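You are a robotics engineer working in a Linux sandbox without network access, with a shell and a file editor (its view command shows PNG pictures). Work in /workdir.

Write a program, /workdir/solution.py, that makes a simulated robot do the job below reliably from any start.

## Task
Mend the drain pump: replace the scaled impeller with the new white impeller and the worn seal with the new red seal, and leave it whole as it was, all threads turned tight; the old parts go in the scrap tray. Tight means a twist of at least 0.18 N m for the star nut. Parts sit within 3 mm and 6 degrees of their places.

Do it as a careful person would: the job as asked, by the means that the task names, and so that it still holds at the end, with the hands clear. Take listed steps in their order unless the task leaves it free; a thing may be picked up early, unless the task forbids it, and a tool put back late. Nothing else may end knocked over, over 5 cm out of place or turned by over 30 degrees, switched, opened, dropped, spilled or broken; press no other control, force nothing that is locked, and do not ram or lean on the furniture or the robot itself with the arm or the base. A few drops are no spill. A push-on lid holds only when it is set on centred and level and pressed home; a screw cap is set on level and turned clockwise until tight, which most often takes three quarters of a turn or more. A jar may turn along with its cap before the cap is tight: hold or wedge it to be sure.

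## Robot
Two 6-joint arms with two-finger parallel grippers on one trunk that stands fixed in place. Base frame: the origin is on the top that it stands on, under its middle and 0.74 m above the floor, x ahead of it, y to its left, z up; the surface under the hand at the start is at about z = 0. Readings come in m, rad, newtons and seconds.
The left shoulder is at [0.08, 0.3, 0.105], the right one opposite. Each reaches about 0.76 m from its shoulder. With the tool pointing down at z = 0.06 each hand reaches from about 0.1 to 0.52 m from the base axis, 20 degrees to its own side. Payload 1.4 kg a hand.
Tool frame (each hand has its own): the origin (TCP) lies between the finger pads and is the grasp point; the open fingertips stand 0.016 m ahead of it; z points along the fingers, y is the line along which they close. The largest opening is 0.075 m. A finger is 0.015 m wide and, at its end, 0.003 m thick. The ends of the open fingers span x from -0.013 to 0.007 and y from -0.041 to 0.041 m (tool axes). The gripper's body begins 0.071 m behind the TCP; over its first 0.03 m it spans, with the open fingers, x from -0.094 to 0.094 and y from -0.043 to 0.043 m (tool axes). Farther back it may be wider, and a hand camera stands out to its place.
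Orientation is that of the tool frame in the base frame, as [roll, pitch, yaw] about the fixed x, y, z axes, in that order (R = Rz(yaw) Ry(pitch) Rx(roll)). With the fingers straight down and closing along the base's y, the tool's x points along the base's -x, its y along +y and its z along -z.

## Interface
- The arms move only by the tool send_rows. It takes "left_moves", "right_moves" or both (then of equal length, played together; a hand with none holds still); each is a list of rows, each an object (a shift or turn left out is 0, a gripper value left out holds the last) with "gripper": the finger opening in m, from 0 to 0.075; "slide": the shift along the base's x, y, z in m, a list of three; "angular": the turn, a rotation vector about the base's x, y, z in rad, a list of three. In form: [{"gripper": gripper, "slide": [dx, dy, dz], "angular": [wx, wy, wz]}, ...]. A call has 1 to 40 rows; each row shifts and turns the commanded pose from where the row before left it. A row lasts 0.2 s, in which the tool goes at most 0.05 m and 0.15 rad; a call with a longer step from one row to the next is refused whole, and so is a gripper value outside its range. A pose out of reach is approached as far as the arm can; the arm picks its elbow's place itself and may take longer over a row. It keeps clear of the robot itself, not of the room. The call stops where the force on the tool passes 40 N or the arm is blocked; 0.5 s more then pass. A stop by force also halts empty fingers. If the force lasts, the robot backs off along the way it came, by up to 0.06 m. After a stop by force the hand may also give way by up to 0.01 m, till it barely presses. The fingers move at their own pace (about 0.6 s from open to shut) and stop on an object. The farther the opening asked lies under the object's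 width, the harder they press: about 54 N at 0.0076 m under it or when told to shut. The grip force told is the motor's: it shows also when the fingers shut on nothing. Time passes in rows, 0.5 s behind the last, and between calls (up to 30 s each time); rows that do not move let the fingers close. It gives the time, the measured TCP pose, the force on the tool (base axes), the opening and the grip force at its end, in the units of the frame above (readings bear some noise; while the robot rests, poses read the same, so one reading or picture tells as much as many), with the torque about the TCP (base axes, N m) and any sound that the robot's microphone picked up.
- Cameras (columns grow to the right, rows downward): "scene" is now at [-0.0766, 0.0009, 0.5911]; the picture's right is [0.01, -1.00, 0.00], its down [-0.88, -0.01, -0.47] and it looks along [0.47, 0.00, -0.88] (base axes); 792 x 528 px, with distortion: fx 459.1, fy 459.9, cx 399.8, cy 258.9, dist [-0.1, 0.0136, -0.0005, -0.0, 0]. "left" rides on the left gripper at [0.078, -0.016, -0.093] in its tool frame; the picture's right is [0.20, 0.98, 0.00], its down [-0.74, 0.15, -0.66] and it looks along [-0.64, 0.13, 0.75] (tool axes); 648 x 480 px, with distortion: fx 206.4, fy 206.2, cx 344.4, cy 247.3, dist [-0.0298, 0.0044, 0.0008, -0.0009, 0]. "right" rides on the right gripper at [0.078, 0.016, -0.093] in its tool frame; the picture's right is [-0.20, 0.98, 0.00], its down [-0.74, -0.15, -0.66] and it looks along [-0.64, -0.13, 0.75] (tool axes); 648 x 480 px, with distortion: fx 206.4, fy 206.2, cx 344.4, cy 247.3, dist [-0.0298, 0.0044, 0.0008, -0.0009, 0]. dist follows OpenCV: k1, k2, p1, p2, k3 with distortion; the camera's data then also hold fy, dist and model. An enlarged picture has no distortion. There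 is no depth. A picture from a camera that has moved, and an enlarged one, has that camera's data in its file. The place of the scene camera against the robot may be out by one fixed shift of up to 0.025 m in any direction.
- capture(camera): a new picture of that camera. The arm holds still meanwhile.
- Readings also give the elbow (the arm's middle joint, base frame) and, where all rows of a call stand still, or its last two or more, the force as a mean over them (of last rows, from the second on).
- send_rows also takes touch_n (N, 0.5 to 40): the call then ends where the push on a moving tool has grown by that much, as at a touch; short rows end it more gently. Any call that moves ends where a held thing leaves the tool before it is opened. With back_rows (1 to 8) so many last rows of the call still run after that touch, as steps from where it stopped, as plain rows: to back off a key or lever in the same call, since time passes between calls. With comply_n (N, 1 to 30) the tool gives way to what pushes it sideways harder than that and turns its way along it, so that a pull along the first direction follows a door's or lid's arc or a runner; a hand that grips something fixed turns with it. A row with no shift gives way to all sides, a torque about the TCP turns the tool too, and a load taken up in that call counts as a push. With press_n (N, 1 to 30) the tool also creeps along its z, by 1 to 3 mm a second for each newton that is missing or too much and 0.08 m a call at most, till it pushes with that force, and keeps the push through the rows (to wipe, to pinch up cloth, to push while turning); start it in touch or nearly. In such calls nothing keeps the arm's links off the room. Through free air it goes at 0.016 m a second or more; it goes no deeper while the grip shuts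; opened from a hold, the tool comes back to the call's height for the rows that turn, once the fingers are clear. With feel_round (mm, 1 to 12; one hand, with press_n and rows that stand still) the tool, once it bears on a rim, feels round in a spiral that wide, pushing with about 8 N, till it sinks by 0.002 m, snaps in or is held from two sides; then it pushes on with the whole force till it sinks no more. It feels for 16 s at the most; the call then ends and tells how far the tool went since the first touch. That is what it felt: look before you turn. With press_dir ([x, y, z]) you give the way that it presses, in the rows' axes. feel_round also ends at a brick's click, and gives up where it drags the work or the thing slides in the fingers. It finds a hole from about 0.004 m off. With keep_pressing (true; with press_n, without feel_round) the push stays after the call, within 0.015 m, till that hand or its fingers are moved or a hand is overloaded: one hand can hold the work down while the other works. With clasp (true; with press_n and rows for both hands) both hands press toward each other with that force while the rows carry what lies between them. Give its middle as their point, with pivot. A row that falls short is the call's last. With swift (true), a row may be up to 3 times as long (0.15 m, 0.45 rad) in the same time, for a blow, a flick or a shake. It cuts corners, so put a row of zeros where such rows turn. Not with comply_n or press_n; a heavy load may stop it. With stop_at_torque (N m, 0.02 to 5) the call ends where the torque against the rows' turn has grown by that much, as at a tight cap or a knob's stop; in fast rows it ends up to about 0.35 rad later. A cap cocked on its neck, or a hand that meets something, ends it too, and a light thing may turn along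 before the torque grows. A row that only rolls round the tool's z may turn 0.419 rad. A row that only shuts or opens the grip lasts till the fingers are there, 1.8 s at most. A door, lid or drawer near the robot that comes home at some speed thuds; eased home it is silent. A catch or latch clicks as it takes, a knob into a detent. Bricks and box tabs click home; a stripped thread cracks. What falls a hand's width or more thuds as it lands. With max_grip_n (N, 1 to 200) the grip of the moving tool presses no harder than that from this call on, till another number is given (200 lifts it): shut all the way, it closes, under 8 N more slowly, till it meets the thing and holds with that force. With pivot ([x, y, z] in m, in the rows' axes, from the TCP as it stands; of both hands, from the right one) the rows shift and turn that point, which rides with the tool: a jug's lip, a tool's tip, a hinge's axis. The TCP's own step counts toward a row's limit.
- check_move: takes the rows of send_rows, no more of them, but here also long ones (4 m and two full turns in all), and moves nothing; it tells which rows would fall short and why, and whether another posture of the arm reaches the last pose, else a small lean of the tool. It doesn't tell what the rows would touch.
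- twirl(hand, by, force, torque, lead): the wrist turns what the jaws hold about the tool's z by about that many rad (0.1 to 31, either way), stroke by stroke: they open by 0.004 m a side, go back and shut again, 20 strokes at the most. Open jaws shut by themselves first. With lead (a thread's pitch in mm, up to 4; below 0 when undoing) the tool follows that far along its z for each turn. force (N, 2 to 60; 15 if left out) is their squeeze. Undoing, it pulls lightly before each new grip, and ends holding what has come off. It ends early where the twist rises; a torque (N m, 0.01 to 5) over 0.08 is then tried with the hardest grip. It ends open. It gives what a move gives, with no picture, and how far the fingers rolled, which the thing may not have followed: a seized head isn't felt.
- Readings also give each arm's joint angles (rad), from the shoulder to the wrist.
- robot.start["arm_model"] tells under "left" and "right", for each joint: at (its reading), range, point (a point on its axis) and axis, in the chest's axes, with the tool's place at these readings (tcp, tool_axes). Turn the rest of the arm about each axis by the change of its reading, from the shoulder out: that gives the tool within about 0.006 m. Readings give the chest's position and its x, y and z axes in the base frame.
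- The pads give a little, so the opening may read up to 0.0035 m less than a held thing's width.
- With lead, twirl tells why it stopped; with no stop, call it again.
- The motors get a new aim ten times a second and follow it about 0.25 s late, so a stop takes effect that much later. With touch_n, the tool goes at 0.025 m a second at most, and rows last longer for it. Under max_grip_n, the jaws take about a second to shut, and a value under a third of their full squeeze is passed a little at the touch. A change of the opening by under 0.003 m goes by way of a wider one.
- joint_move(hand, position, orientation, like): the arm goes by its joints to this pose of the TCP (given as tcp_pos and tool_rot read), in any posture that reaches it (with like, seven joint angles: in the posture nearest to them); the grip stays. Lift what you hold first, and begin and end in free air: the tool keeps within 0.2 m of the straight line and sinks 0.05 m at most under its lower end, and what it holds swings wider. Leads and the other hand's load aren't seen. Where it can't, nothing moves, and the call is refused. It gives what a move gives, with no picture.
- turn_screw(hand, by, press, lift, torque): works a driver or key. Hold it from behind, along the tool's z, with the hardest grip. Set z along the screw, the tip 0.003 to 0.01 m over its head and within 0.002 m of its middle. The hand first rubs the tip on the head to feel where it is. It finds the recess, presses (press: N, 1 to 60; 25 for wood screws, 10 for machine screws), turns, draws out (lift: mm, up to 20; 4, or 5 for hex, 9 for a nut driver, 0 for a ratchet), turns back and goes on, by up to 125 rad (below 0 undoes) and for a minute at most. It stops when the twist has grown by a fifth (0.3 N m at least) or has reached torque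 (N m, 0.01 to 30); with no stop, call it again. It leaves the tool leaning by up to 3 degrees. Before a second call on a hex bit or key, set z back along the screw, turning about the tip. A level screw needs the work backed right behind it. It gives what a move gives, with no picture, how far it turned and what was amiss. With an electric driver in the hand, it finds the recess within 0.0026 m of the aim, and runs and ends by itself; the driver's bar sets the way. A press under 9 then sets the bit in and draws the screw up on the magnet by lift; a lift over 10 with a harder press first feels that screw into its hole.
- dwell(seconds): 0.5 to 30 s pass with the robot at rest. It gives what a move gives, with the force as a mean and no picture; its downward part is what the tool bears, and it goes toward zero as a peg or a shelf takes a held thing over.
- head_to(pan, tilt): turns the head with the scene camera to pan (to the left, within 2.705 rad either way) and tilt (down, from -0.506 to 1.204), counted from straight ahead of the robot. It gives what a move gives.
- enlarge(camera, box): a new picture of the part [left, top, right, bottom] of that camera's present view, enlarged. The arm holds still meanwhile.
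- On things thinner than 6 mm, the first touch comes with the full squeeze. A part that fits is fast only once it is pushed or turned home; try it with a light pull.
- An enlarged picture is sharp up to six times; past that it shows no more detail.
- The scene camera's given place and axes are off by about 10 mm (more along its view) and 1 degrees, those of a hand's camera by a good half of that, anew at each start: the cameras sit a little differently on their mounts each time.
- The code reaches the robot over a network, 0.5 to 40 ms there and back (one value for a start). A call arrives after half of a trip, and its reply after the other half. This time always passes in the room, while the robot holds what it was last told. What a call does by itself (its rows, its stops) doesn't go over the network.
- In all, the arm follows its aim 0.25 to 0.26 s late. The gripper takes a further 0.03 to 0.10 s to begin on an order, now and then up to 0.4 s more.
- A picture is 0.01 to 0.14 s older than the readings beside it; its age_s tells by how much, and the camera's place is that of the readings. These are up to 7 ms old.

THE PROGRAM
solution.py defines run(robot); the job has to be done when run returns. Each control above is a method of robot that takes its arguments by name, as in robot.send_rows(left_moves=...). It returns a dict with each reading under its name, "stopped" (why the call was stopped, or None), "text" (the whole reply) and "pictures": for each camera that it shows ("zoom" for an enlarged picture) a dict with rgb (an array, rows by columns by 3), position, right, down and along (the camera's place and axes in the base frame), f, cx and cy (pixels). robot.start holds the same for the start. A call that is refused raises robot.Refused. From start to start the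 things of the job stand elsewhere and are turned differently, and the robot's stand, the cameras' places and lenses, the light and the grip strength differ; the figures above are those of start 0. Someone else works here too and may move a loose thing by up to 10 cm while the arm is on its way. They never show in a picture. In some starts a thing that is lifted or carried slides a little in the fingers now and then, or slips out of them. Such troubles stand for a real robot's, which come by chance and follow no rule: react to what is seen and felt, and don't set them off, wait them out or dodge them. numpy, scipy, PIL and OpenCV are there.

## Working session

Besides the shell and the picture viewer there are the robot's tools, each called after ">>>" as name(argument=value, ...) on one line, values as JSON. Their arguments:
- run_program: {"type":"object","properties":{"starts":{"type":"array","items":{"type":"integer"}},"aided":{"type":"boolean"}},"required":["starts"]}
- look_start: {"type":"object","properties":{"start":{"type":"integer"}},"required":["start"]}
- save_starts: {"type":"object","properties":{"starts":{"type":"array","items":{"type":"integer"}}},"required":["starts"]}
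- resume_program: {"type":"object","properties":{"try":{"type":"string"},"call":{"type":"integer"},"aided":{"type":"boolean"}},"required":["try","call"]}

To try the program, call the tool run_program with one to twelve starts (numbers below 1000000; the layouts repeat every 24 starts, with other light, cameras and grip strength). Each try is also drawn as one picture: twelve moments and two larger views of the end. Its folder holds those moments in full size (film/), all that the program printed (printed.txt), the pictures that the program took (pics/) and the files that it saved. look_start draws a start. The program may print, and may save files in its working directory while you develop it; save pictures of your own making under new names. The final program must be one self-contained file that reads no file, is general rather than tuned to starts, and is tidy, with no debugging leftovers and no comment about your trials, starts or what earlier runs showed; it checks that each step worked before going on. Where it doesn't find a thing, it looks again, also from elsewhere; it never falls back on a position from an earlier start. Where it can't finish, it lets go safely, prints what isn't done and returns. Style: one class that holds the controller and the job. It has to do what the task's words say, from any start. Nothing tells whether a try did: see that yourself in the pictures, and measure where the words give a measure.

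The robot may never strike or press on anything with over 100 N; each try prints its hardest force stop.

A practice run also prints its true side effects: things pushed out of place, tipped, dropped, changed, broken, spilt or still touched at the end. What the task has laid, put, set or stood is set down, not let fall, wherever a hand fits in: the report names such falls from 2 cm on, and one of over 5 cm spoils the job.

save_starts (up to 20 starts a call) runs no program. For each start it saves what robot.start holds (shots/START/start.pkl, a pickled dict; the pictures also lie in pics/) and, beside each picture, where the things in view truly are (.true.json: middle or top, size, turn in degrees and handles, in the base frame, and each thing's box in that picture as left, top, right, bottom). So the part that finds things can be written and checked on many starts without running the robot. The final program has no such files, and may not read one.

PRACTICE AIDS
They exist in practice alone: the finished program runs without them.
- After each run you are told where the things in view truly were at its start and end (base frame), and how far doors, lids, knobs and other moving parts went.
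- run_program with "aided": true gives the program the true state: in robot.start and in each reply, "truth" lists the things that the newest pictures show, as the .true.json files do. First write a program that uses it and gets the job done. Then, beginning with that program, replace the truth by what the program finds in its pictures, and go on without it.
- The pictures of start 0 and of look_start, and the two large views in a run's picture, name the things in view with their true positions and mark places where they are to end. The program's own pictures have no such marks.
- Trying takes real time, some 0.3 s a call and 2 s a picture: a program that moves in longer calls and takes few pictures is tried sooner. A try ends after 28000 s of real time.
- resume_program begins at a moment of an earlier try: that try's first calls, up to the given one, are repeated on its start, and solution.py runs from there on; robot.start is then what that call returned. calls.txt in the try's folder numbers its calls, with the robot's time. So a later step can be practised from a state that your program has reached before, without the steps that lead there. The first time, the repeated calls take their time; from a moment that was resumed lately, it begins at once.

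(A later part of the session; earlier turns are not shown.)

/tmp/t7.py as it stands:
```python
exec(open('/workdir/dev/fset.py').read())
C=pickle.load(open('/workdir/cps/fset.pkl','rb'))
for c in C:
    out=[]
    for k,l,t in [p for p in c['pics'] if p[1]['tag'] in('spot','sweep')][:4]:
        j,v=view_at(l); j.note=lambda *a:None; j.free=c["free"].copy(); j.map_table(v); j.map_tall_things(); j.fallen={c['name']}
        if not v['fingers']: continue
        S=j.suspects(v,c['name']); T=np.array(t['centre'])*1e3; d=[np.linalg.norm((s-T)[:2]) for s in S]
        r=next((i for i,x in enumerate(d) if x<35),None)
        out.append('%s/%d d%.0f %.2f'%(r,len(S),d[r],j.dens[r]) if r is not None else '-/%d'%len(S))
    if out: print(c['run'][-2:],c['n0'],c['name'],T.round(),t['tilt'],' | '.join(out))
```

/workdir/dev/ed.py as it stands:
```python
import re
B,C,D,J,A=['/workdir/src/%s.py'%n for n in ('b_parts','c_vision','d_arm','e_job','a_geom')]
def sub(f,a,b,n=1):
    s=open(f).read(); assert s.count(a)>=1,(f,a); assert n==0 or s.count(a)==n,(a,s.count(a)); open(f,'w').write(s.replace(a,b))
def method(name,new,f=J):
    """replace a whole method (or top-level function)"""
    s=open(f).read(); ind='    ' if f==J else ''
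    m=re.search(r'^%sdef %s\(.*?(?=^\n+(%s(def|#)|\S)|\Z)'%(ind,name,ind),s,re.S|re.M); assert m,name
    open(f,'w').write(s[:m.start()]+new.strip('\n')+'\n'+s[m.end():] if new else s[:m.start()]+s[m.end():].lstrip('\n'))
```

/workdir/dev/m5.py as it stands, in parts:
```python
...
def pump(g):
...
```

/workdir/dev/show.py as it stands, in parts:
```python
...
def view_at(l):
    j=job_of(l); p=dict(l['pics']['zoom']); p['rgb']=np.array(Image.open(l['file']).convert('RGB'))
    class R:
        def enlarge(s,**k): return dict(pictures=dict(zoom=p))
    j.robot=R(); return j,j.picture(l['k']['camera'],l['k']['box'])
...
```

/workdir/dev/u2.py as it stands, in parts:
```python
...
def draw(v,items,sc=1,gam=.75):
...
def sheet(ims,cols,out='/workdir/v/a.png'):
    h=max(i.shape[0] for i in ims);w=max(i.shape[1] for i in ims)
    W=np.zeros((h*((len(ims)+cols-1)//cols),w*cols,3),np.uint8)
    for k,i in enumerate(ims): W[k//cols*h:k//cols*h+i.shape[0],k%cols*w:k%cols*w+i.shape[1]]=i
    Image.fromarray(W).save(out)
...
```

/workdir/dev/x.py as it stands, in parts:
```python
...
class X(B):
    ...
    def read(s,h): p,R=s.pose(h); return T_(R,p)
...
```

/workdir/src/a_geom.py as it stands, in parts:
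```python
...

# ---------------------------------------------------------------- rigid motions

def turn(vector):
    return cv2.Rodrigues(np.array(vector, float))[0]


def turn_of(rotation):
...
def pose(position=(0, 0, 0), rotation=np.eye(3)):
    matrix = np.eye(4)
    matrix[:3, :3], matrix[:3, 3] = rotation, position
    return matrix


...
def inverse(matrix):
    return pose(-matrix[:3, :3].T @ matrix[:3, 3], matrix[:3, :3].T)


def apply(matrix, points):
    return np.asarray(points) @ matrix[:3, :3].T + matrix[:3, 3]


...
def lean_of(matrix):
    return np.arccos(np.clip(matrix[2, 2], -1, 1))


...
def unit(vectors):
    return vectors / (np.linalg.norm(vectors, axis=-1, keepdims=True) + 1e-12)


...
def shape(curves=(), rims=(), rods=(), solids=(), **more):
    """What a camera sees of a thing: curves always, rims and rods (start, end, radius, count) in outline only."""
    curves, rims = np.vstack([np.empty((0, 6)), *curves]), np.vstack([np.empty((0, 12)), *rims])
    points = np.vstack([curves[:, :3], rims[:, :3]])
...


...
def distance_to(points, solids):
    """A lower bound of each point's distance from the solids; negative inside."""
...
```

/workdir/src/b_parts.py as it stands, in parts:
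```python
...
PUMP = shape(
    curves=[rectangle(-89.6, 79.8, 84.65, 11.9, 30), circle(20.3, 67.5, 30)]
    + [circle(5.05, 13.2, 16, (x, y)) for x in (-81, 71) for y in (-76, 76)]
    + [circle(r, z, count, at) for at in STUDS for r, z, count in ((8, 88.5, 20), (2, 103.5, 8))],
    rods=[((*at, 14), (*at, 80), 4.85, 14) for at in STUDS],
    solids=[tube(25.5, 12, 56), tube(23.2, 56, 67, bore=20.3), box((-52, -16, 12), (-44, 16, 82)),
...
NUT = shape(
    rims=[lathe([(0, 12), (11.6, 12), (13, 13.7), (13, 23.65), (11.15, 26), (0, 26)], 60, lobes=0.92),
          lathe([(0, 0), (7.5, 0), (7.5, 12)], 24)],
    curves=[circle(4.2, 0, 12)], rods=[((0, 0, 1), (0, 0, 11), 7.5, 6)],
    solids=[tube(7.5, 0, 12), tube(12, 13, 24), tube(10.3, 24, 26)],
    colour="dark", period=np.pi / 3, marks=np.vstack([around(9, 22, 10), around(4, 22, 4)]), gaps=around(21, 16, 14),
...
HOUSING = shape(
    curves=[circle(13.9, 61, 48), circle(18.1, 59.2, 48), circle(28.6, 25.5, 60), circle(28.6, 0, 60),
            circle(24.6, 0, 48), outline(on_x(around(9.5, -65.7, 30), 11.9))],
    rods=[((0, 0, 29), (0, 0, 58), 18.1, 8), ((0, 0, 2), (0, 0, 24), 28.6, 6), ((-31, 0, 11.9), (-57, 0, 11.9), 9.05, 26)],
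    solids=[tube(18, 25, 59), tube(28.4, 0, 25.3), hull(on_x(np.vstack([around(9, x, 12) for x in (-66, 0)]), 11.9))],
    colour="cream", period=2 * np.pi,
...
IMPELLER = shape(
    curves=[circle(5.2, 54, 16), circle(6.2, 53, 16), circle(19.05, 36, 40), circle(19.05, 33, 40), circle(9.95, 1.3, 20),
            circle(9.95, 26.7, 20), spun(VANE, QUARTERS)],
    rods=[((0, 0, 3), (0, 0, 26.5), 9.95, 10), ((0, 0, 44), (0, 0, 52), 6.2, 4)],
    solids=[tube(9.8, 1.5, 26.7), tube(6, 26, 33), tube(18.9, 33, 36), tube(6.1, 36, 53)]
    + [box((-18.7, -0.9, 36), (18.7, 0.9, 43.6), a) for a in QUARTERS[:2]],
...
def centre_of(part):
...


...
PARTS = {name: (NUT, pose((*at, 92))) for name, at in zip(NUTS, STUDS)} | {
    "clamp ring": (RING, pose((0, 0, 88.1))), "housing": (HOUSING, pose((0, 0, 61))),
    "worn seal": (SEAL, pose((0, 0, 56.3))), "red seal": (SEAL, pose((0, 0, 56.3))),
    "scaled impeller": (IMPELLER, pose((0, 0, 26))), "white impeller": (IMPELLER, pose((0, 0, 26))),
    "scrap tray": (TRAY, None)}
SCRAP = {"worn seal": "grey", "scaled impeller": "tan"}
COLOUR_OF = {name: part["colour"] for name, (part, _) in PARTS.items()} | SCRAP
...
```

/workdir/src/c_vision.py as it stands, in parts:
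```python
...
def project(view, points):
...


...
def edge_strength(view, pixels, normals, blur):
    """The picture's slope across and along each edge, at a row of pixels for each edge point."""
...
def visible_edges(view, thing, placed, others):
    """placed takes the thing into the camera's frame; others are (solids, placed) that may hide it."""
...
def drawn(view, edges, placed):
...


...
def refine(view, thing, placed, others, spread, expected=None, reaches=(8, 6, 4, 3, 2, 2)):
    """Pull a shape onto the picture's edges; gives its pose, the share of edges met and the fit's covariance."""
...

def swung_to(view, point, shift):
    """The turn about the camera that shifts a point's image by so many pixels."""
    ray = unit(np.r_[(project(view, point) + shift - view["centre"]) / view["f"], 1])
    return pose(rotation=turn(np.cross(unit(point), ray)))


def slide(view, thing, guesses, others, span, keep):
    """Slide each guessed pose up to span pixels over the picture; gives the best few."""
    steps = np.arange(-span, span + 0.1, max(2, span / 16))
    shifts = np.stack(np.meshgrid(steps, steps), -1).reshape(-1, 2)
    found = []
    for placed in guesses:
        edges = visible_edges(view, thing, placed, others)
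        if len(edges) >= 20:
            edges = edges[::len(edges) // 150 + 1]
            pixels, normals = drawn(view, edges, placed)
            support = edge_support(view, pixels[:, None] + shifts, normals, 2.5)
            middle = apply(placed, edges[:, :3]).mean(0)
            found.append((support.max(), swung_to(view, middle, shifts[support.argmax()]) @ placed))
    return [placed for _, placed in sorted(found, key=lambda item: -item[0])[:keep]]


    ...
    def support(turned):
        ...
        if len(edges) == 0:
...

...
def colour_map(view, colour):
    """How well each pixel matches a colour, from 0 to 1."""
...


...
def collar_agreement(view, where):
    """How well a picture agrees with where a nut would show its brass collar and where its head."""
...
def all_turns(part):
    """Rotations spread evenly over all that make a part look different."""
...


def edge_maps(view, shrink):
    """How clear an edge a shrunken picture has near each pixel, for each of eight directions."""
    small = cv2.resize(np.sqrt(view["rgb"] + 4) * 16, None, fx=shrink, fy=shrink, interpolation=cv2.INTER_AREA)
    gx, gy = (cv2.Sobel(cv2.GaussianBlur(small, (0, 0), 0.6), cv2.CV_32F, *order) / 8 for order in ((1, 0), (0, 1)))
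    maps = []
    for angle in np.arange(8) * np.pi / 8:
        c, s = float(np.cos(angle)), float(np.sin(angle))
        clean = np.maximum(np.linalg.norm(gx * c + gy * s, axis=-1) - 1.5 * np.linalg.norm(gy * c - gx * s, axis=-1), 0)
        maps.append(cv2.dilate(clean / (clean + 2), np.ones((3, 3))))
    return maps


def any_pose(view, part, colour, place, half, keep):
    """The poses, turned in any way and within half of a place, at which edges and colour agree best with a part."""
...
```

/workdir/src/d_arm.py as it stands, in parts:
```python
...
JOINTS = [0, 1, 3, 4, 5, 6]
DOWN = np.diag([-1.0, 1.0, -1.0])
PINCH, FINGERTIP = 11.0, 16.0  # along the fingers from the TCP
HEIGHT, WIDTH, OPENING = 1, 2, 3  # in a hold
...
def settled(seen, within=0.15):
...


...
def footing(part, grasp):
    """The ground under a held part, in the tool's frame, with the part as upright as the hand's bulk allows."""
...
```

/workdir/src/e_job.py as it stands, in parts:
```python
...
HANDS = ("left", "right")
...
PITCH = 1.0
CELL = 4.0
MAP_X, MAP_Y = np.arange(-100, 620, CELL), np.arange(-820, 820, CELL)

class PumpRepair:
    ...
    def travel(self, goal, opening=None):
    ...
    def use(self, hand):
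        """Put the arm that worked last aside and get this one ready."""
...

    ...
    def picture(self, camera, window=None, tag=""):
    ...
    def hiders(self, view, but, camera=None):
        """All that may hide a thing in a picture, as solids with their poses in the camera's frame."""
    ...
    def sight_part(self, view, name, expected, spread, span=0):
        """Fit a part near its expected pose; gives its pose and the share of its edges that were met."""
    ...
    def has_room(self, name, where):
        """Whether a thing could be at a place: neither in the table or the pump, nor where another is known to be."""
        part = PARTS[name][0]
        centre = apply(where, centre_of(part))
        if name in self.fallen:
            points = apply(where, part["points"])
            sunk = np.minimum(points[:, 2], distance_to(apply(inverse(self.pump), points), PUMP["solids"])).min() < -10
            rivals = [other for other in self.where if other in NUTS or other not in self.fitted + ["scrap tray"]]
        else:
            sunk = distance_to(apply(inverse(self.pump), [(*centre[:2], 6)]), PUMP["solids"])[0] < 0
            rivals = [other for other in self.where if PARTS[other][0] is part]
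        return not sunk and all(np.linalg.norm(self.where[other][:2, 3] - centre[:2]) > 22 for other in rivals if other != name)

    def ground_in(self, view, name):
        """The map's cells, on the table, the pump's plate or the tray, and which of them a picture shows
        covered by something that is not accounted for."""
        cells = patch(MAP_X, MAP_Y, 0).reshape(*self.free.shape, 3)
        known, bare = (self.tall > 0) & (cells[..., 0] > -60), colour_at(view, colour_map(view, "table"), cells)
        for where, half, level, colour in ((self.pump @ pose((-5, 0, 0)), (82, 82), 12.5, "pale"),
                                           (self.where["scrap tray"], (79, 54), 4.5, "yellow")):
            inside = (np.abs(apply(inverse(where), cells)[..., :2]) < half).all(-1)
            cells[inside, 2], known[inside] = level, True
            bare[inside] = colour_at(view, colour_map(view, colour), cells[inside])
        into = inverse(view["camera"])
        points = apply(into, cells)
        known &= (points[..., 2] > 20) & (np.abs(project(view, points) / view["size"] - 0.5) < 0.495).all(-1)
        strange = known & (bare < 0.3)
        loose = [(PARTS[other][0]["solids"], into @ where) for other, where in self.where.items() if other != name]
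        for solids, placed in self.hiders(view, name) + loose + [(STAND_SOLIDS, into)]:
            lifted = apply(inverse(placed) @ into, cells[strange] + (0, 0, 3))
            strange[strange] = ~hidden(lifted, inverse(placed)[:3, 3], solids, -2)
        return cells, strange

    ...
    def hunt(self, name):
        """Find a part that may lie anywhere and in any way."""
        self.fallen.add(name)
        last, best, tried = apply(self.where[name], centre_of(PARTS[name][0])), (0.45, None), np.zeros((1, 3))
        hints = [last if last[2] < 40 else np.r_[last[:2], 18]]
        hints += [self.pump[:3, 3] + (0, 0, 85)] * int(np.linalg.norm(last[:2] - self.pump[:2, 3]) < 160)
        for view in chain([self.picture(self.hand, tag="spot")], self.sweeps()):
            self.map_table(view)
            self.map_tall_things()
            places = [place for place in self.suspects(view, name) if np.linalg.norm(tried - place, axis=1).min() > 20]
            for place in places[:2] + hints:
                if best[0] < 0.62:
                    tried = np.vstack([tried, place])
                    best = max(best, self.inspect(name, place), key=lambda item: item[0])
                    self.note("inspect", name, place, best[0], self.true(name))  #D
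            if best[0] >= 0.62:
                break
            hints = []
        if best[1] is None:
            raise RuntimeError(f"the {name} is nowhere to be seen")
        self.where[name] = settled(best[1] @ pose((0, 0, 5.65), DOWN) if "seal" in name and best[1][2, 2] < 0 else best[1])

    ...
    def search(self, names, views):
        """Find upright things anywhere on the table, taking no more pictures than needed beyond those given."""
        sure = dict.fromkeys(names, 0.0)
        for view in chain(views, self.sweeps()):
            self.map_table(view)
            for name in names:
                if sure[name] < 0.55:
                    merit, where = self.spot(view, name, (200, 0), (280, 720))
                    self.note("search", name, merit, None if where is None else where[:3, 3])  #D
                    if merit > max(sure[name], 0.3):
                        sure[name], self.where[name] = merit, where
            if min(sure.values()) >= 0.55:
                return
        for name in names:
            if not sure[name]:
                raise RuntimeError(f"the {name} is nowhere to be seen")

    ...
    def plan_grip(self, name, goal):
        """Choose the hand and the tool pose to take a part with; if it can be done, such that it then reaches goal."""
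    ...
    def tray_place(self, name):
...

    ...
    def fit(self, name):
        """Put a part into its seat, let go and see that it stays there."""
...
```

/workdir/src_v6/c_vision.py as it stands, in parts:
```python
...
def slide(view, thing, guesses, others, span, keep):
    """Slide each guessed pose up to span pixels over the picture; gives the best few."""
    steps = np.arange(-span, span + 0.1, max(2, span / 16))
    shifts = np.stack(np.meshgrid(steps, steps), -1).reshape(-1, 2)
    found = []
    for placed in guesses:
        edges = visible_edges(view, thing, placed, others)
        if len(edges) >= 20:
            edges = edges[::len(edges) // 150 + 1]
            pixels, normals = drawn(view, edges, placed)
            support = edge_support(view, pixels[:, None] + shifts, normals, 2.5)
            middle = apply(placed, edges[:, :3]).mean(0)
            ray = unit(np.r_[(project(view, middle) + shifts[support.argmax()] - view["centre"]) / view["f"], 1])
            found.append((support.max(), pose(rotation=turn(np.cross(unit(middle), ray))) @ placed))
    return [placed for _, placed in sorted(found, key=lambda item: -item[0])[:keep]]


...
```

```bash
cd /workdir; cat > /tmp/e4.py <<'E'
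exec(open('/workdir/dev/ed.py').read())
sub(J,'cells[inside, 2], known[inside] = level, True','cells[inside, 2], known[inside] = where[2, 3] + level, True')
method('sweeps','''
    def sweeps(self, near):
        """Pictures of the whole table by the hands' cameras, from one place after another, the nearest first."""
        for hand in (self.hand, *(other for other in HANDS if other != self.hand)):
            perches = [self.perch(hand, *place) for place in SWEEP]
            for perch in sorted(perches, key=lambda perch: np.linalg.norm(perch[:3, 3] - near)):
                self.use(hand)
                self.travel(perch, 75)
                yield self.picture(hand, tag="sweep")
''')
sub(J,'chain(views, self.sweeps())','chain(views, self.sweeps(self.pump[:3, 3]))')
sub(J,'tag="spot")], self.sweeps())','tag="spot")], self.sweeps(last))')
sub(J,'CELL = 4.0\n','SWEEP = ((-1.7, 200), (-1.0, 220), (-0.6, 330), (-0.1, 200), (0.9, 200), (1.7, 200))  # bearings and radii\nCELL = 4.0\n')
E
python3 /tmp/e4.py;  python3 /tmp/t7.py | grep 'worn seal'
cat > /tmp/t9.py <<'E'
exec(open('/workdir/dev/fset.py').read())
C=pickle.load(open('/workdir/cps/fset.pkl','rb')); ims=[]
for c in C:
    name=c['name']; part=PARTS[name][0]
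    ps=[]
    for k,l,t in c['pics']:
        if l['tag'] in('fallen','pick','fitted') and l['k']['camera']!='scene':
            j,v=view_at(l); T=np.array(t['centre'])*1e3; p=project(v,apply(inverse(v['camera']),T))
            if (np.abs(p/v['size']-.5)<.3).all(): ps.append((k,l,t,j,v,T))
    if not ps: continue
    k,l,t,j,v,T=ps[0]; j.note=lambda *a:None; j.fallen={name}; t0=time.time()
    G=any_pose(v,part,COLOUR_OF[name],T+(8,-6,0),24 if part is NUT else 40,8); t1=time.time()
    F=[(*j.sight_part(v,name,g,(8,8,.2)),s) for s,g in G]; F=[(W,q,s,collar_agreement(v,W) if part is NUT else 1) for W,q,s in F if j.has_room(name,W)]
    if not F: print(c['run'][-2:],c['n0'],name,'none'); continue
    W,q,s,co=max(F,key=lambda f:f[1]*f[3])
    j.where[name]=settled(W); j.free,j.tall=c['free'],c['tall']; j.tried=[]; j.held=None; j.allowed=lambda t:True; j.use=lambda h:None; j.fitted=[x for x in j.fitted if x!=name]; t2=time.time()
    msg=[]; j.note=lambda *a:msg.append(a)
    try:
        tool=j.plan_grip(name,j.tray_place(name) if name in SCRAP else j.pump@PARTS[name][1]); g=inverse(tool)@j.where[name]; m='%s %s %s h%s after %.0f'%(msg[0][2],msg[0][3],msg[0][4],part['holds'].index(msg[0][5]),57*lean_of(inverse(footing(part,g))@g))
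    except RuntimeError as e: m=str(e)
    print(c['run'][-2:],c['n0'],name[:9],l['tag'][:3],'s%.2f q%.2f c%.2f'%(s,q,co),(apply(W,centre_of(part))-T).round(),'lean %.0f/%d'%(lean_of(W)*57.3,t['tilt']),'t %.0f %.0f %.0f'%(t1-t0,t2-t1,time.time()-t2),m,flush=True)
E
python3 /tmp/t9.py
```

```text
62 262 worn seal [222. 439.  24.] 39 0/9 d11 0.84 | 0/19 d14 0.47 | 0/9 d17 0.75
64 262 worn seal [194.  46.  63.] 36 -/12 | -/15 | -/16 | -/14
66 295 worn seal [186. 464.   7.] 0 0/13 d15 0.57 | -/14 | -/13 | 0/14 d14 0.46
68 303 worn seal [179. 475.   7.] 0 0/10 d12 0.56 | 0/9 d13 0.49 | -/9 | -/14
40 325 white imp fal s0.66 q0.20 c1.00 [ 3.  4. -7.] lean 80/74 t 1 1 1 right -61.4 [ 0.13 -0.51  0.26] h0 after 0
40 390 white imp fal s0.68 q0.63 c1.00 [ 1. -1.  3.] lean 74/74 t 1 2 1 right -72.7 [ 0.57  0.05 -1.01] h0 after 0
40 497 red seal fal s0.94 q0.98 c1.00 [ 0. -1. -3.] lean 1/180 t 0 0 3 left -28.3 [ 0.   0.  -0.5] h0 after 0
40 564 housing fal s0.77 q0.88 c1.00 [13. 20. -1.] lean 0/0 t 3 2 2 left -8.9 [0. 0. 2.] h0 after 0
40 626 clamp rin fal s0.71 q0.95 c1.00 [ 3. -8.  2.] lean 1/0 t 1 2 1 left -17.5 [ 0.   0.  -0.5] h0 after 0
40 695 first nut fal s0.80 q0.81 c0.91 [3. 1. 1.] lean 88/90 t 0 2 0 left -83.2 [-0.2  -0.64 -0.73] h0 after 8
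40 823 second nu fit s0.90 q0.93 c1.00 [ 4.  0. -3.] lean 10/0 t 0 2 2 left -42.5 [ 0.1  -0.06  0.65] h0 after 0
40 934 third nut fit s0.72 q0.65 c0.68 [-1.  5. -4.] lean 34/90 t 0 2 1 left -50.4 [-0.5   0.05  0.86] h0 after 0
49 421 clamp rin fal s0.78 q0.98 c1.00 [-13.   3.   0.] lean 1/0 t 1 2 1 right -21.3 [0. 0. 1.] h0 after 0
52 299 scaled impeller none
58 235 housing fit s0.83 q0.86 c1.00 [21.  0.  0.] lean 0/0 t 2 2 2 left -10.5 [0.   0.   0.83] h0 after 0
58 252 housing fal s0.72 q0.36 c1.00 [14.  2.  8.] lean 123/113 t 2 2 1 left -157.3 [ 0.08 -0.3   0.26] h1 after 91
58 366 white imp fit s0.76 q0.63 c1.00 [1. 1. 3.] lean 65/65 t 1 2 1 left -76.8 [-0.3   0.11 -1.91] h0 after 0
59 230 housing fal s0.76 q0.55 c1.00 [-17.   1.  -3.] lean 113/107 t 2 2 0 left -155.1 [ 0.    0.   -1.76] h0 after 91
59 458 red seal fit s0.74 q0.95 c1.00 [ 2. -1. -3.] lean 33/31 t 0 0 2 right -55.2 [0.26 0.13 0.09] h0 after 0
60 65 first nut none
60 248 third nut fal s0.93 q0.72 c1.00 [-0.  5. -2.] lean 8/0 t 0 2 1 left -0.4 [0. 0. 0.] h0 after 0
60 318 housing fal s0.73 q0.79 c1.00 [ -4. -16.   6.] lean 107/107 t 2 1 0 left -157.4 [-0.43 -0.22 -0.53] h0 after 91
60 611 red seal fit s0.64 q1.00 c1.00 [ 0. -1.  0.] lean 30/150 t 0 0 2 left -61.2 [ 0.16 -0.06 -1.02] h0 after 0
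61 72 first nut fal s0.80 q0.88 c0.85 [ 4. -1. -1.] lean 90/90 t 0 2 0 left -142.5 [ 0.46 -0.16 -1.32] h0 after 70
61 258 clamp rin fal s0.78 q0.98 c1.00 [-2. 13.  1.] lean 1/0 t 1 2 1 right -33.3 [ 0.    0.   -0.83] h0 after 0
61 301 housing fit s0.78 q0.87 c1.00 [21. -0. -0.] lean 0/0 t 2 2 2 right -10.8 [-0.03 -0.09 -0.33] h0 after 0
61 373 scaled im fal s0.76 q0.74 c1.00 [3. 2. 2.] lean 74/74 t 1 1 6 left -29.7 [ 0.07 -0.32  1.11] h0 after 74
63 65 first nut fal s0.71 q0.58 c0.68 [-4.  9. -2.] lean 51/90 t 0 2 1 right -54.7 [ 0.29 -0.24  1.47] h0 after 0
63 294 scaled im fit s0.87 q0.58 c1.00 [ 3.  4. -5.] lean 4/0 t 1 1 1 left -26.5 [-0.  -0.2  0. ] h0 after 0
63 338 white imp fit s0.78 q0.75 c1.00 [-1. -1.  3.] lean 64/64 t 1 1 1 right -80.2 [-0.25 -0.08 -0.11] h0 after 0
64 262 worn seal fit s0.84 q0.85 c1.00 [ 2.  0. -1.] lean 35/36 t 0 0 18 left -42.3 [ 0.21 -0.24  0.71] h0 after 17
65 256 worn seal fit s0.92 q0.96 c1.00 [ 1. -1. -1.] lean 43/20 t 0 0 7 left -54.9 [-0.46 -0.25 -1.07] h0 after 37
65 301 scaled im fal s0.88 q0.86 c1.00 [4. 3. 0.] lean 1/0 t 1 1 1 left -1.8 [0. 0. 0.] h0 after 0
65 664 third nut fal s0.62 q0.50 c0.79 [-4. -2.  3.] lean 111/180 t 0 2 0 right -136.5 [-0.   -0.57 -0.47] h0 after 67
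66 58 first nut fal s0.67 q0.77 c1.00 [ 0. 12.  3.] lean 174/180 t 0 2 2 left -181.4 [ 0.71 -0.2   1.37] h0 after 99
66 143 second nu fal s0.94 q0.83 c1.00 [ 2. 12. -1.] lean 8/0 t 0 2 1 left -0.2 [ 0.  0. -0.] h0 after 0
67 190 clamp rin fal s0.73 q0.79 c1.00 [-15.   0.   2.] lean 9/10 t 1 2 2 left -52.1 [-0.11  0.01 -1.26] h0 after 0
67 384 housing fal s0.77 q0.52 c1.00 [ 9. 13. 10.] lean 101/107 t 2 2 0 left -185.5 [-0.34 -0.58 -0.11] h1 after 96
68 303 worn seal fal s0.88 q0.86 c1.00 [-2.  2.  1.] lean 1/0 t 0 0 4 left -39.3 [0. 0. 2.] h0 after 0
69 63 first nut fal s0.92 q0.75 c1.00 [-3. -5. -0.] lean 12/0 t 0 2 2 left -42.3 [ 0.03 -0.11 -0.19] h0 after 0
69 146 second nut none
```

```bash
cd /workdir; cat > /tmp/t10.py <<'E'
exec(open('/workdir/dev/fset.py').read())
C=pickle.load(open('/workdir/cps/fset.pkl','rb')); ims=[]
want=[('40',325),('52',299),('58',252),('59',230),('67',384),('60',65),('69',146),('65',664),('63',65),('40',934),('40',390),('63',294)]
for c in C:
    if (c['run'][-2:],c['n0']) not in want: continue
    name=c['name']; part=PARTS[name][0]
    ps=[]
    for k,l,t in c['pics']:
        if l['tag'] in('fallen','pick','fitted') and l['k']['camera']!='scene':
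            j,v=view_at(l); T=np.array(t['centre'])*1e3; p=project(v,apply(inverse(v['camera']),T))
            if (np.abs(p/v['size']-.5)<.3).all(): ps.append((k,l,t,j,v,T))
    k,l,t,j,v,T=ps[0]; j.note=lambda *a:None; j.fallen={name}
    G=any_pose(v,part,COLOUR_OF[name],T+(8,-6,0),24 if part is NUT else 40,8)
    F=[(*j.sight_part(v,name,g,(8,8,.2)),s) for s,g in G]; F=[(W,q,s,collar_agreement(v,W) if part is NUT else 1) for W,q,s in F]
    W,q,s,co=max(F,key=lambda f:f[1]*f[3])
    print(c['run'][-2:],c['n0'],name[:9],'s%.2f q%.2f c%.2f'%(s,q,co),(apply(W,centre_of(part))-T).round(),'lean %.0f/%d'%(lean_of(W)*57.3,t['tilt']),j.has_room(name,W),'mm/px %.2f'%(np.linalg.norm(v['camera'][:3,3]-T)/v['f']), ['%.0f:%.2f'%(lean_of(f[0])*57,f[1]) for f in F])
    p=inverse(v['camera'])@W; c0=project(v,apply(p,centre_of(part))); r=int(v['f']/p[2,3]*(62 if part is HOUSING else 40 if part is IMPELLER else 26)); sc=170/r
    im=draw(v,[(part,p,j.hiders(v,name))],sc); x,y=(c0*sc).astype(int)+300; im=np.pad(im,((300,300),(300,300),(0,0)))[y-170:y+170,x-170:x+170].copy(); cv2.putText(im,'%s %d'%(c['run'][-2:],c['n0']),(4,16),0,.55,(255,255,0),2); ims.append(im)
sheet(ims,4)
E
python3 /tmp/t10.py
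```

```text
40 325 white imp s0.68 q0.25 c1.00 [ 10. -10. -41.] lean 117/74 False mm/px 0.26 ['89:0.17', '90:0.20', '81:0.17', '116:0.25', '80:0.20', '33:0.19', '90:0.24', '106:0.17']
40 390 white imp s0.68 q0.63 c1.00 [ 1. -1.  3.] lean 74/74 True mm/px 0.29 ['83:0.54', '98:0.51', '83:0.55', '67:0.34', '83:0.55', '74:0.63', '74:0.63', '94:0.42']
40 934 third nut s0.73 q0.76 c0.93 [ -2. -18. -25.] lean 35/90 False mm/px 1.08 ['57:0.57', '56:0.60', '19:0.71', '35:0.76', '66:0.60', '8:0.56', '136:0.64', '34:0.65']
52 299 scaled im s0.70 q0.56 c1.00 [ 11.  30. -38.] lean 126/74 False mm/px 1.12 ['126:0.56', '71:0.42', '128:0.35', '109:0.34', '69:0.40', '124:0.33', '59:0.31', '31:0.40']
58 252 housing s0.72 q0.77 c1.00 [15. -2. 10.] lean 113/113 False mm/px 0.35 ['120:0.35', '121:0.32', '121:0.30', '122:0.36', '112:0.77', '82:0.26', '87:0.24', '127:0.29']
59 230 housing s0.76 q0.55 c1.00 [-17.   1.  -3.] lean 113/107 True mm/px 0.47 ['115:0.48', '117:0.46', '117:0.48', '117:0.48', '112:0.55', '118:0.45', '113:0.53', '112:0.53']
60 65 first nut s0.55 q0.47 c0.98 [ 45. -70. -44.] lean 162/180 False mm/px 0.62 ['28:0.40', '146:0.46', '25:0.36', '30:0.39', '30:0.41', '160:0.44', '162:0.47', '30:0.43']
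63 65 first nut s0.77 q0.44 c0.97 [ 42.  -9. -42.] lean 99/90 False mm/px 0.38 ['98:0.44', '115:0.39', '49:0.50', '38:0.51', '106:0.51', '105:0.54', '51:0.58', '2:0.48']
63 294 scaled im s0.80 q0.71 c1.00 [-0. -0.  1.] lean 1/0 False mm/px 0.79 ['4:0.58', '4:0.60', '1:0.71', '1:0.71', '15:0.53', '158:0.45', '32:0.00', '138:0.00']
65 664 third nut s0.64 q0.56 c0.91 [ 11. -26. -20.] lean 177/180 False mm/px 0.43 ['176:0.56', '177:0.54', '42:0.42', '111:0.50', '156:0.37', '116:0.43', '17:0.51', '120:0.33']
67 384 housing s0.77 q0.52 c1.00 [ 9. 13. 10.] lean 101/107 True mm/px 0.43 ['101:0.52', '128:0.36', '142:0.35', '108:0.45', '137:0.31', '113:0.38', '122:0.39', '153:0.31']
69 146 second nu s0.87 q0.71 c0.92 [ 10.  -1. -25.] lean 95/90 False mm/px 0.30 ['94:0.71', '101:0.71', '101:0.68', '93:0.66', '106:0.53', '94:0.65', '103:0.59', '119:0.57']
```

View /workdir/v/a.png

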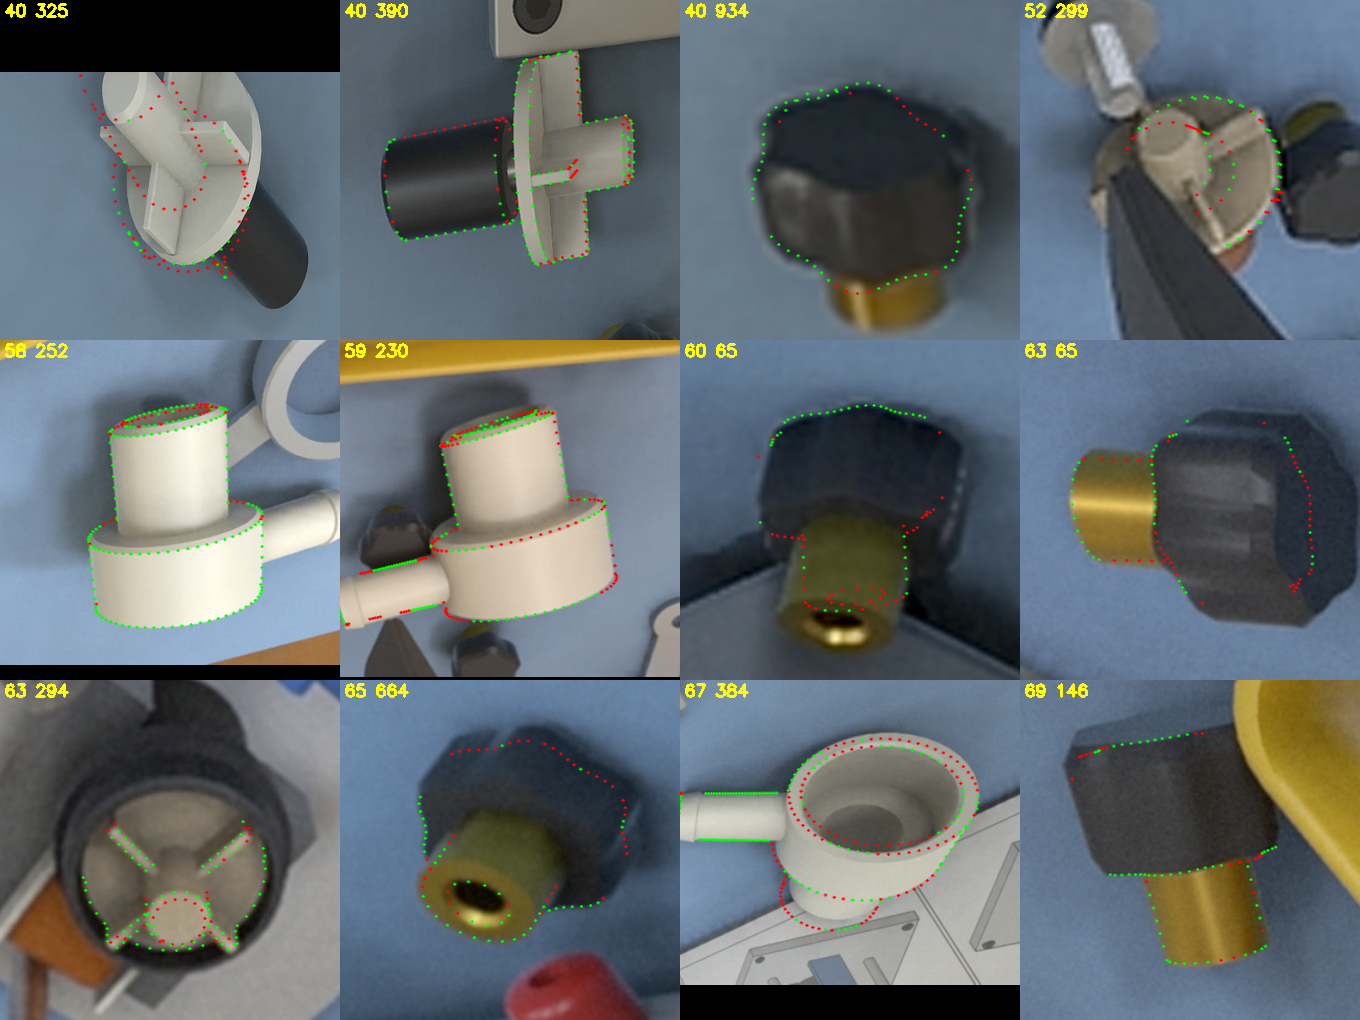

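```bash
cd /workdir; cat > /tmp/e5.py <<'E'
exec(open('/workdir/dev/ed.py').read())
method('edge_maps','''
def from_above(view, place, size=260, grain=1.0):
    """A picture redrawn round a place as if its camera looked straight down, with grain mm to a pixel there."""
    camera = pose(view["camera"][:3, 3], DOWN)
    middle = apply(inverse(camera), place)
    pixels = np.stack(np.meshgrid(np.arange(size), np.arange(size), [size / 2]), -1)[:, :, 0]
    points = apply(inverse(view["camera"]) @ camera, middle + grain * (pixels - size / 2))
    smooth = cv2.GaussianBlur(view["rgb"], (0, 0), 0.4 * grain * view["f"] / np.linalg.norm(middle))
    rgb = cv2.remap(smooth, project(view, points).astype(np.float32), None, cv2.INTER_LINEAR, borderMode=cv2.BORDER_REPLICATE)
    return dict(rgb=rgb, f=middle[2] / grain, centre=size / 2 - middle[:2] / grain, size=np.array([size, size]),
                camera=camera, table=view["table"], slopes={})


def edge_maps(view):
    """How clear an edge a picture has near each pixel, for each of eight directions."""
    pixels = np.stack(np.meshgrid(*map(np.arange, view["size"])), -1)
    maps = []
    for angle in np.arange(8) * np.pi / 8:
        across, along = edge_strength(view, pixels, np.tile([np.cos(angle), np.sin(angle)], (len(pixels), 1)), 0.6)
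        clean = np.maximum(across - 1.5 * along, 0)
        maps.append(cv2.dilate(clean / (clean + 2), np.ones((3, 3))))
    return maps
''',C)
method('any_pose','''
def any_pose(view, part, colour, place, levels, half, keep):
    """The poses that agree best with a picture's edges and colours for a part that lies anyhow within half of
    a place, with its lowest point at one of these levels."""
    view, found = from_above(view, place), []
    into, eye = inverse(view["camera"]), view["camera"][:3, 3]
    maps = np.array(edge_maps(view) + [colour_map(view, colour)])
    windows = np.lib.stride_tricks.sliding_window_view(maps, (2 * half + 1,) * 2, (1, 2))[..., ::2, ::2]
    for rotation in all_turns(part):
        centred = pose(rotation=rotation) @ pose(-centre_of(part))
        for level in levels:
            scale = (eye[2] - level + apply(centred, part["points"])[:, 2].min()) / (eye[2] - place[2])
            placed = into @ pose(eye + scale * (place - eye)) @ centred
            edges = visible_edges(view, part, placed, ())
            pixels, normals = drawn(view, edges[::len(edges) // 90 + 1], placed)
            marks = project(view, apply(placed, part["marks"]))
            kinds = np.r_[np.rint(np.arctan2(*normals.T[::-1]) * 8 / np.pi).astype(int) % 8, [8] * len(marks)]
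            x, y = np.rint(np.vstack([pixels, marks]) - half).astype(int).clip(0, windows.shape[1] - 1).T
            layers = windows[kinds, y, x]
            score = layers[:len(pixels)].mean(0) * (1 + layers[len(pixels):].mean(0))
            row, column = 2 * np.array(np.unravel_index(score.argmax(), score.shape)) - half
            found.append((score.max(), pose((scale * column, scale * row, 0)) @ placed))
    best = sorted(found, key=lambda item: -item[0])[:3 * keep]
    fits = [refine(view, part, placed, (), [2] * 3 + [0.2] * 3, reaches=(6, 4, 3, 2)) for _, placed in best]
    return [view["camera"] @ fit[0] for fit in sorted(fits, key=lambda fit: -fit[1])[:keep]]
''',C)
method('swung_to','',C)
sub(C,'''            found.append((support.max(), swung_to(view, middle, shifts[support.argmax()]) @ placed))
''','''            ray = unit(np.r_[(project(view, middle) + shifts[support.argmax()] - view["centre"]) / view["f"], 1])
            found.append((support.max(), pose(rotation=turn(np.cross(unit(middle), ray))) @ placed))
''')
sub(D,'DOWN = np.diag([-1.0, 1.0, -1.0])\n','')
sub(A,'''rigid motions

''','''rigid motions

DOWN = np.diag([-1.0, 1.0, -1.0])


''')
sub(J,'''            points = apply(where, part["points"])
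            sunk = np.minimum(points[:, 2], distance_to(apply(inverse(self.pump), points), PUMP["solids"])).min() < -10
''','''            sunk = (apply(where, part["points"])[:, 2].min() < -12
                    or distance_to(apply(inverse(self.pump), [centre]), PUMP["solids"])[0] < -5)
''')
E
python3 /tmp/e5.py
sed -i "s/G=any_pose(v,part,COLOUR_OF\[name\],T+(8,-6,0),24 if part is NUT else 40,8)/lv=(45,58,71,84) if T[2]>45 else (12,) if np.abs(apply(inverse(j.pump),T)[:2]).max()<84 else (0,); G=[(0,g) for g in any_pose(v,part,COLOUR_OF[name],T+(8,-6,0),lv,24 if part is NUT else 40,8)]/; s/g,(8,8,.2))/g,(3,3,.1))/" /tmp/t9.py /tmp/t10.py; python3 /tmp/t10.py
```

```text
40 325 white imp s0.00 q0.83 c1.00 [-0.  0. -4.] lean 73/74 True mm/px 0.26 ['73:0.83', '73:0.83', '73:0.83', '73:0.83', '78:0.34', '81:0.29', '73:0.83', '73:0.83']
40 390 white imp s0.00 q0.65 c1.00 [ 1. -1.  3.] lean 74/74 True mm/px 0.29 ['74:0.65', '74:0.64', '74:0.64', '64:0.48', '97:0.51', '82:0.55', '82:0.54', '83:0.55']
40 934 third nut s0.00 q0.66 c0.69 [-1.  8. -1.] lean 34/90 True mm/px 1.08 ['34:0.66', '37:0.67', '35:0.67', '36:0.62', '44:0.52', '33:0.56', '38:0.59', '47:0.49']
52 299 scaled im s0.00 q0.69 c1.00 [ 1. -1.  1.] lean 74/74 False mm/px 1.12 ['74:0.69', '119:0.62', '160:0.60', '140:0.49', '142:0.49', '76:0.25', '140:0.53', '96:0.29']
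58 252 housing s0.00 q0.76 c1.00 [15. -1. 10.] lean 114/113 True mm/px 0.35 ['113:0.76', '118:0.34', '88:0.36', '88:0.35', '112:0.60', '88:0.35', '88:0.32', '120:0.36']
59 230 housing s0.00 q0.76 c1.00 [-17.  -1.  -3.] lean 107/107 True mm/px 0.47 ['107:0.76', '116:0.48', '117:0.48', '117:0.48', '117:0.48', '114:0.46', '114:0.49', '116:0.35']
60 65 first nut s0.00 q0.74 c0.85 [ 3. -4. -1.] lean 179/180 True mm/px 0.62 ['178:0.74', '175:0.70', '161:0.59', '172:0.70', '173:0.65', '174:0.67', '161:0.63', '158:0.54']
63 65 first nut s0.00 q0.83 c0.91 [ 0. -0. -1.] lean 88/90 True mm/px 0.38 ['88:0.83', '52:0.65', '136:0.41', '52:0.65', '33:0.40', '15:0.56', '53:0.63', '15:0.53']
63 294 scaled im s0.00 q0.56 c1.00 [-8. -7. 15.] lean 3/0 True mm/px 0.79 ['11:0.53', '156:0.50', '14:0.51', '9:0.53', '3:0.56', '156:0.51', '156:0.46', '151:0.47']
65 664 third nut s0.00 q0.73 c0.84 [-2. -7. -0.] lean 179/180 True mm/px 0.43 ['98:0.56', '178:0.71', '178:0.73', '178:0.71', '174:0.60', '73:0.49', '55:0.38', '43:0.45']
67 384 housing s0.00 q0.89 c1.00 [10. 16.  7.] lean 107/107 True mm/px 0.43 ['105:0.64', '107:0.89', '128:0.42', '131:0.53', '56:0.42', '134:0.33', '112:0.45', '33:0.39']
69 146 second nu s0.00 q0.76 c0.84 [ 1. -1. -4.] lean 90/90 True mm/px 0.30 ['97:0.49', '106:0.53', '97:0.47', '105:0.59', '97:0.49', '89:0.76', '96:0.41', '105:0.55']
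```

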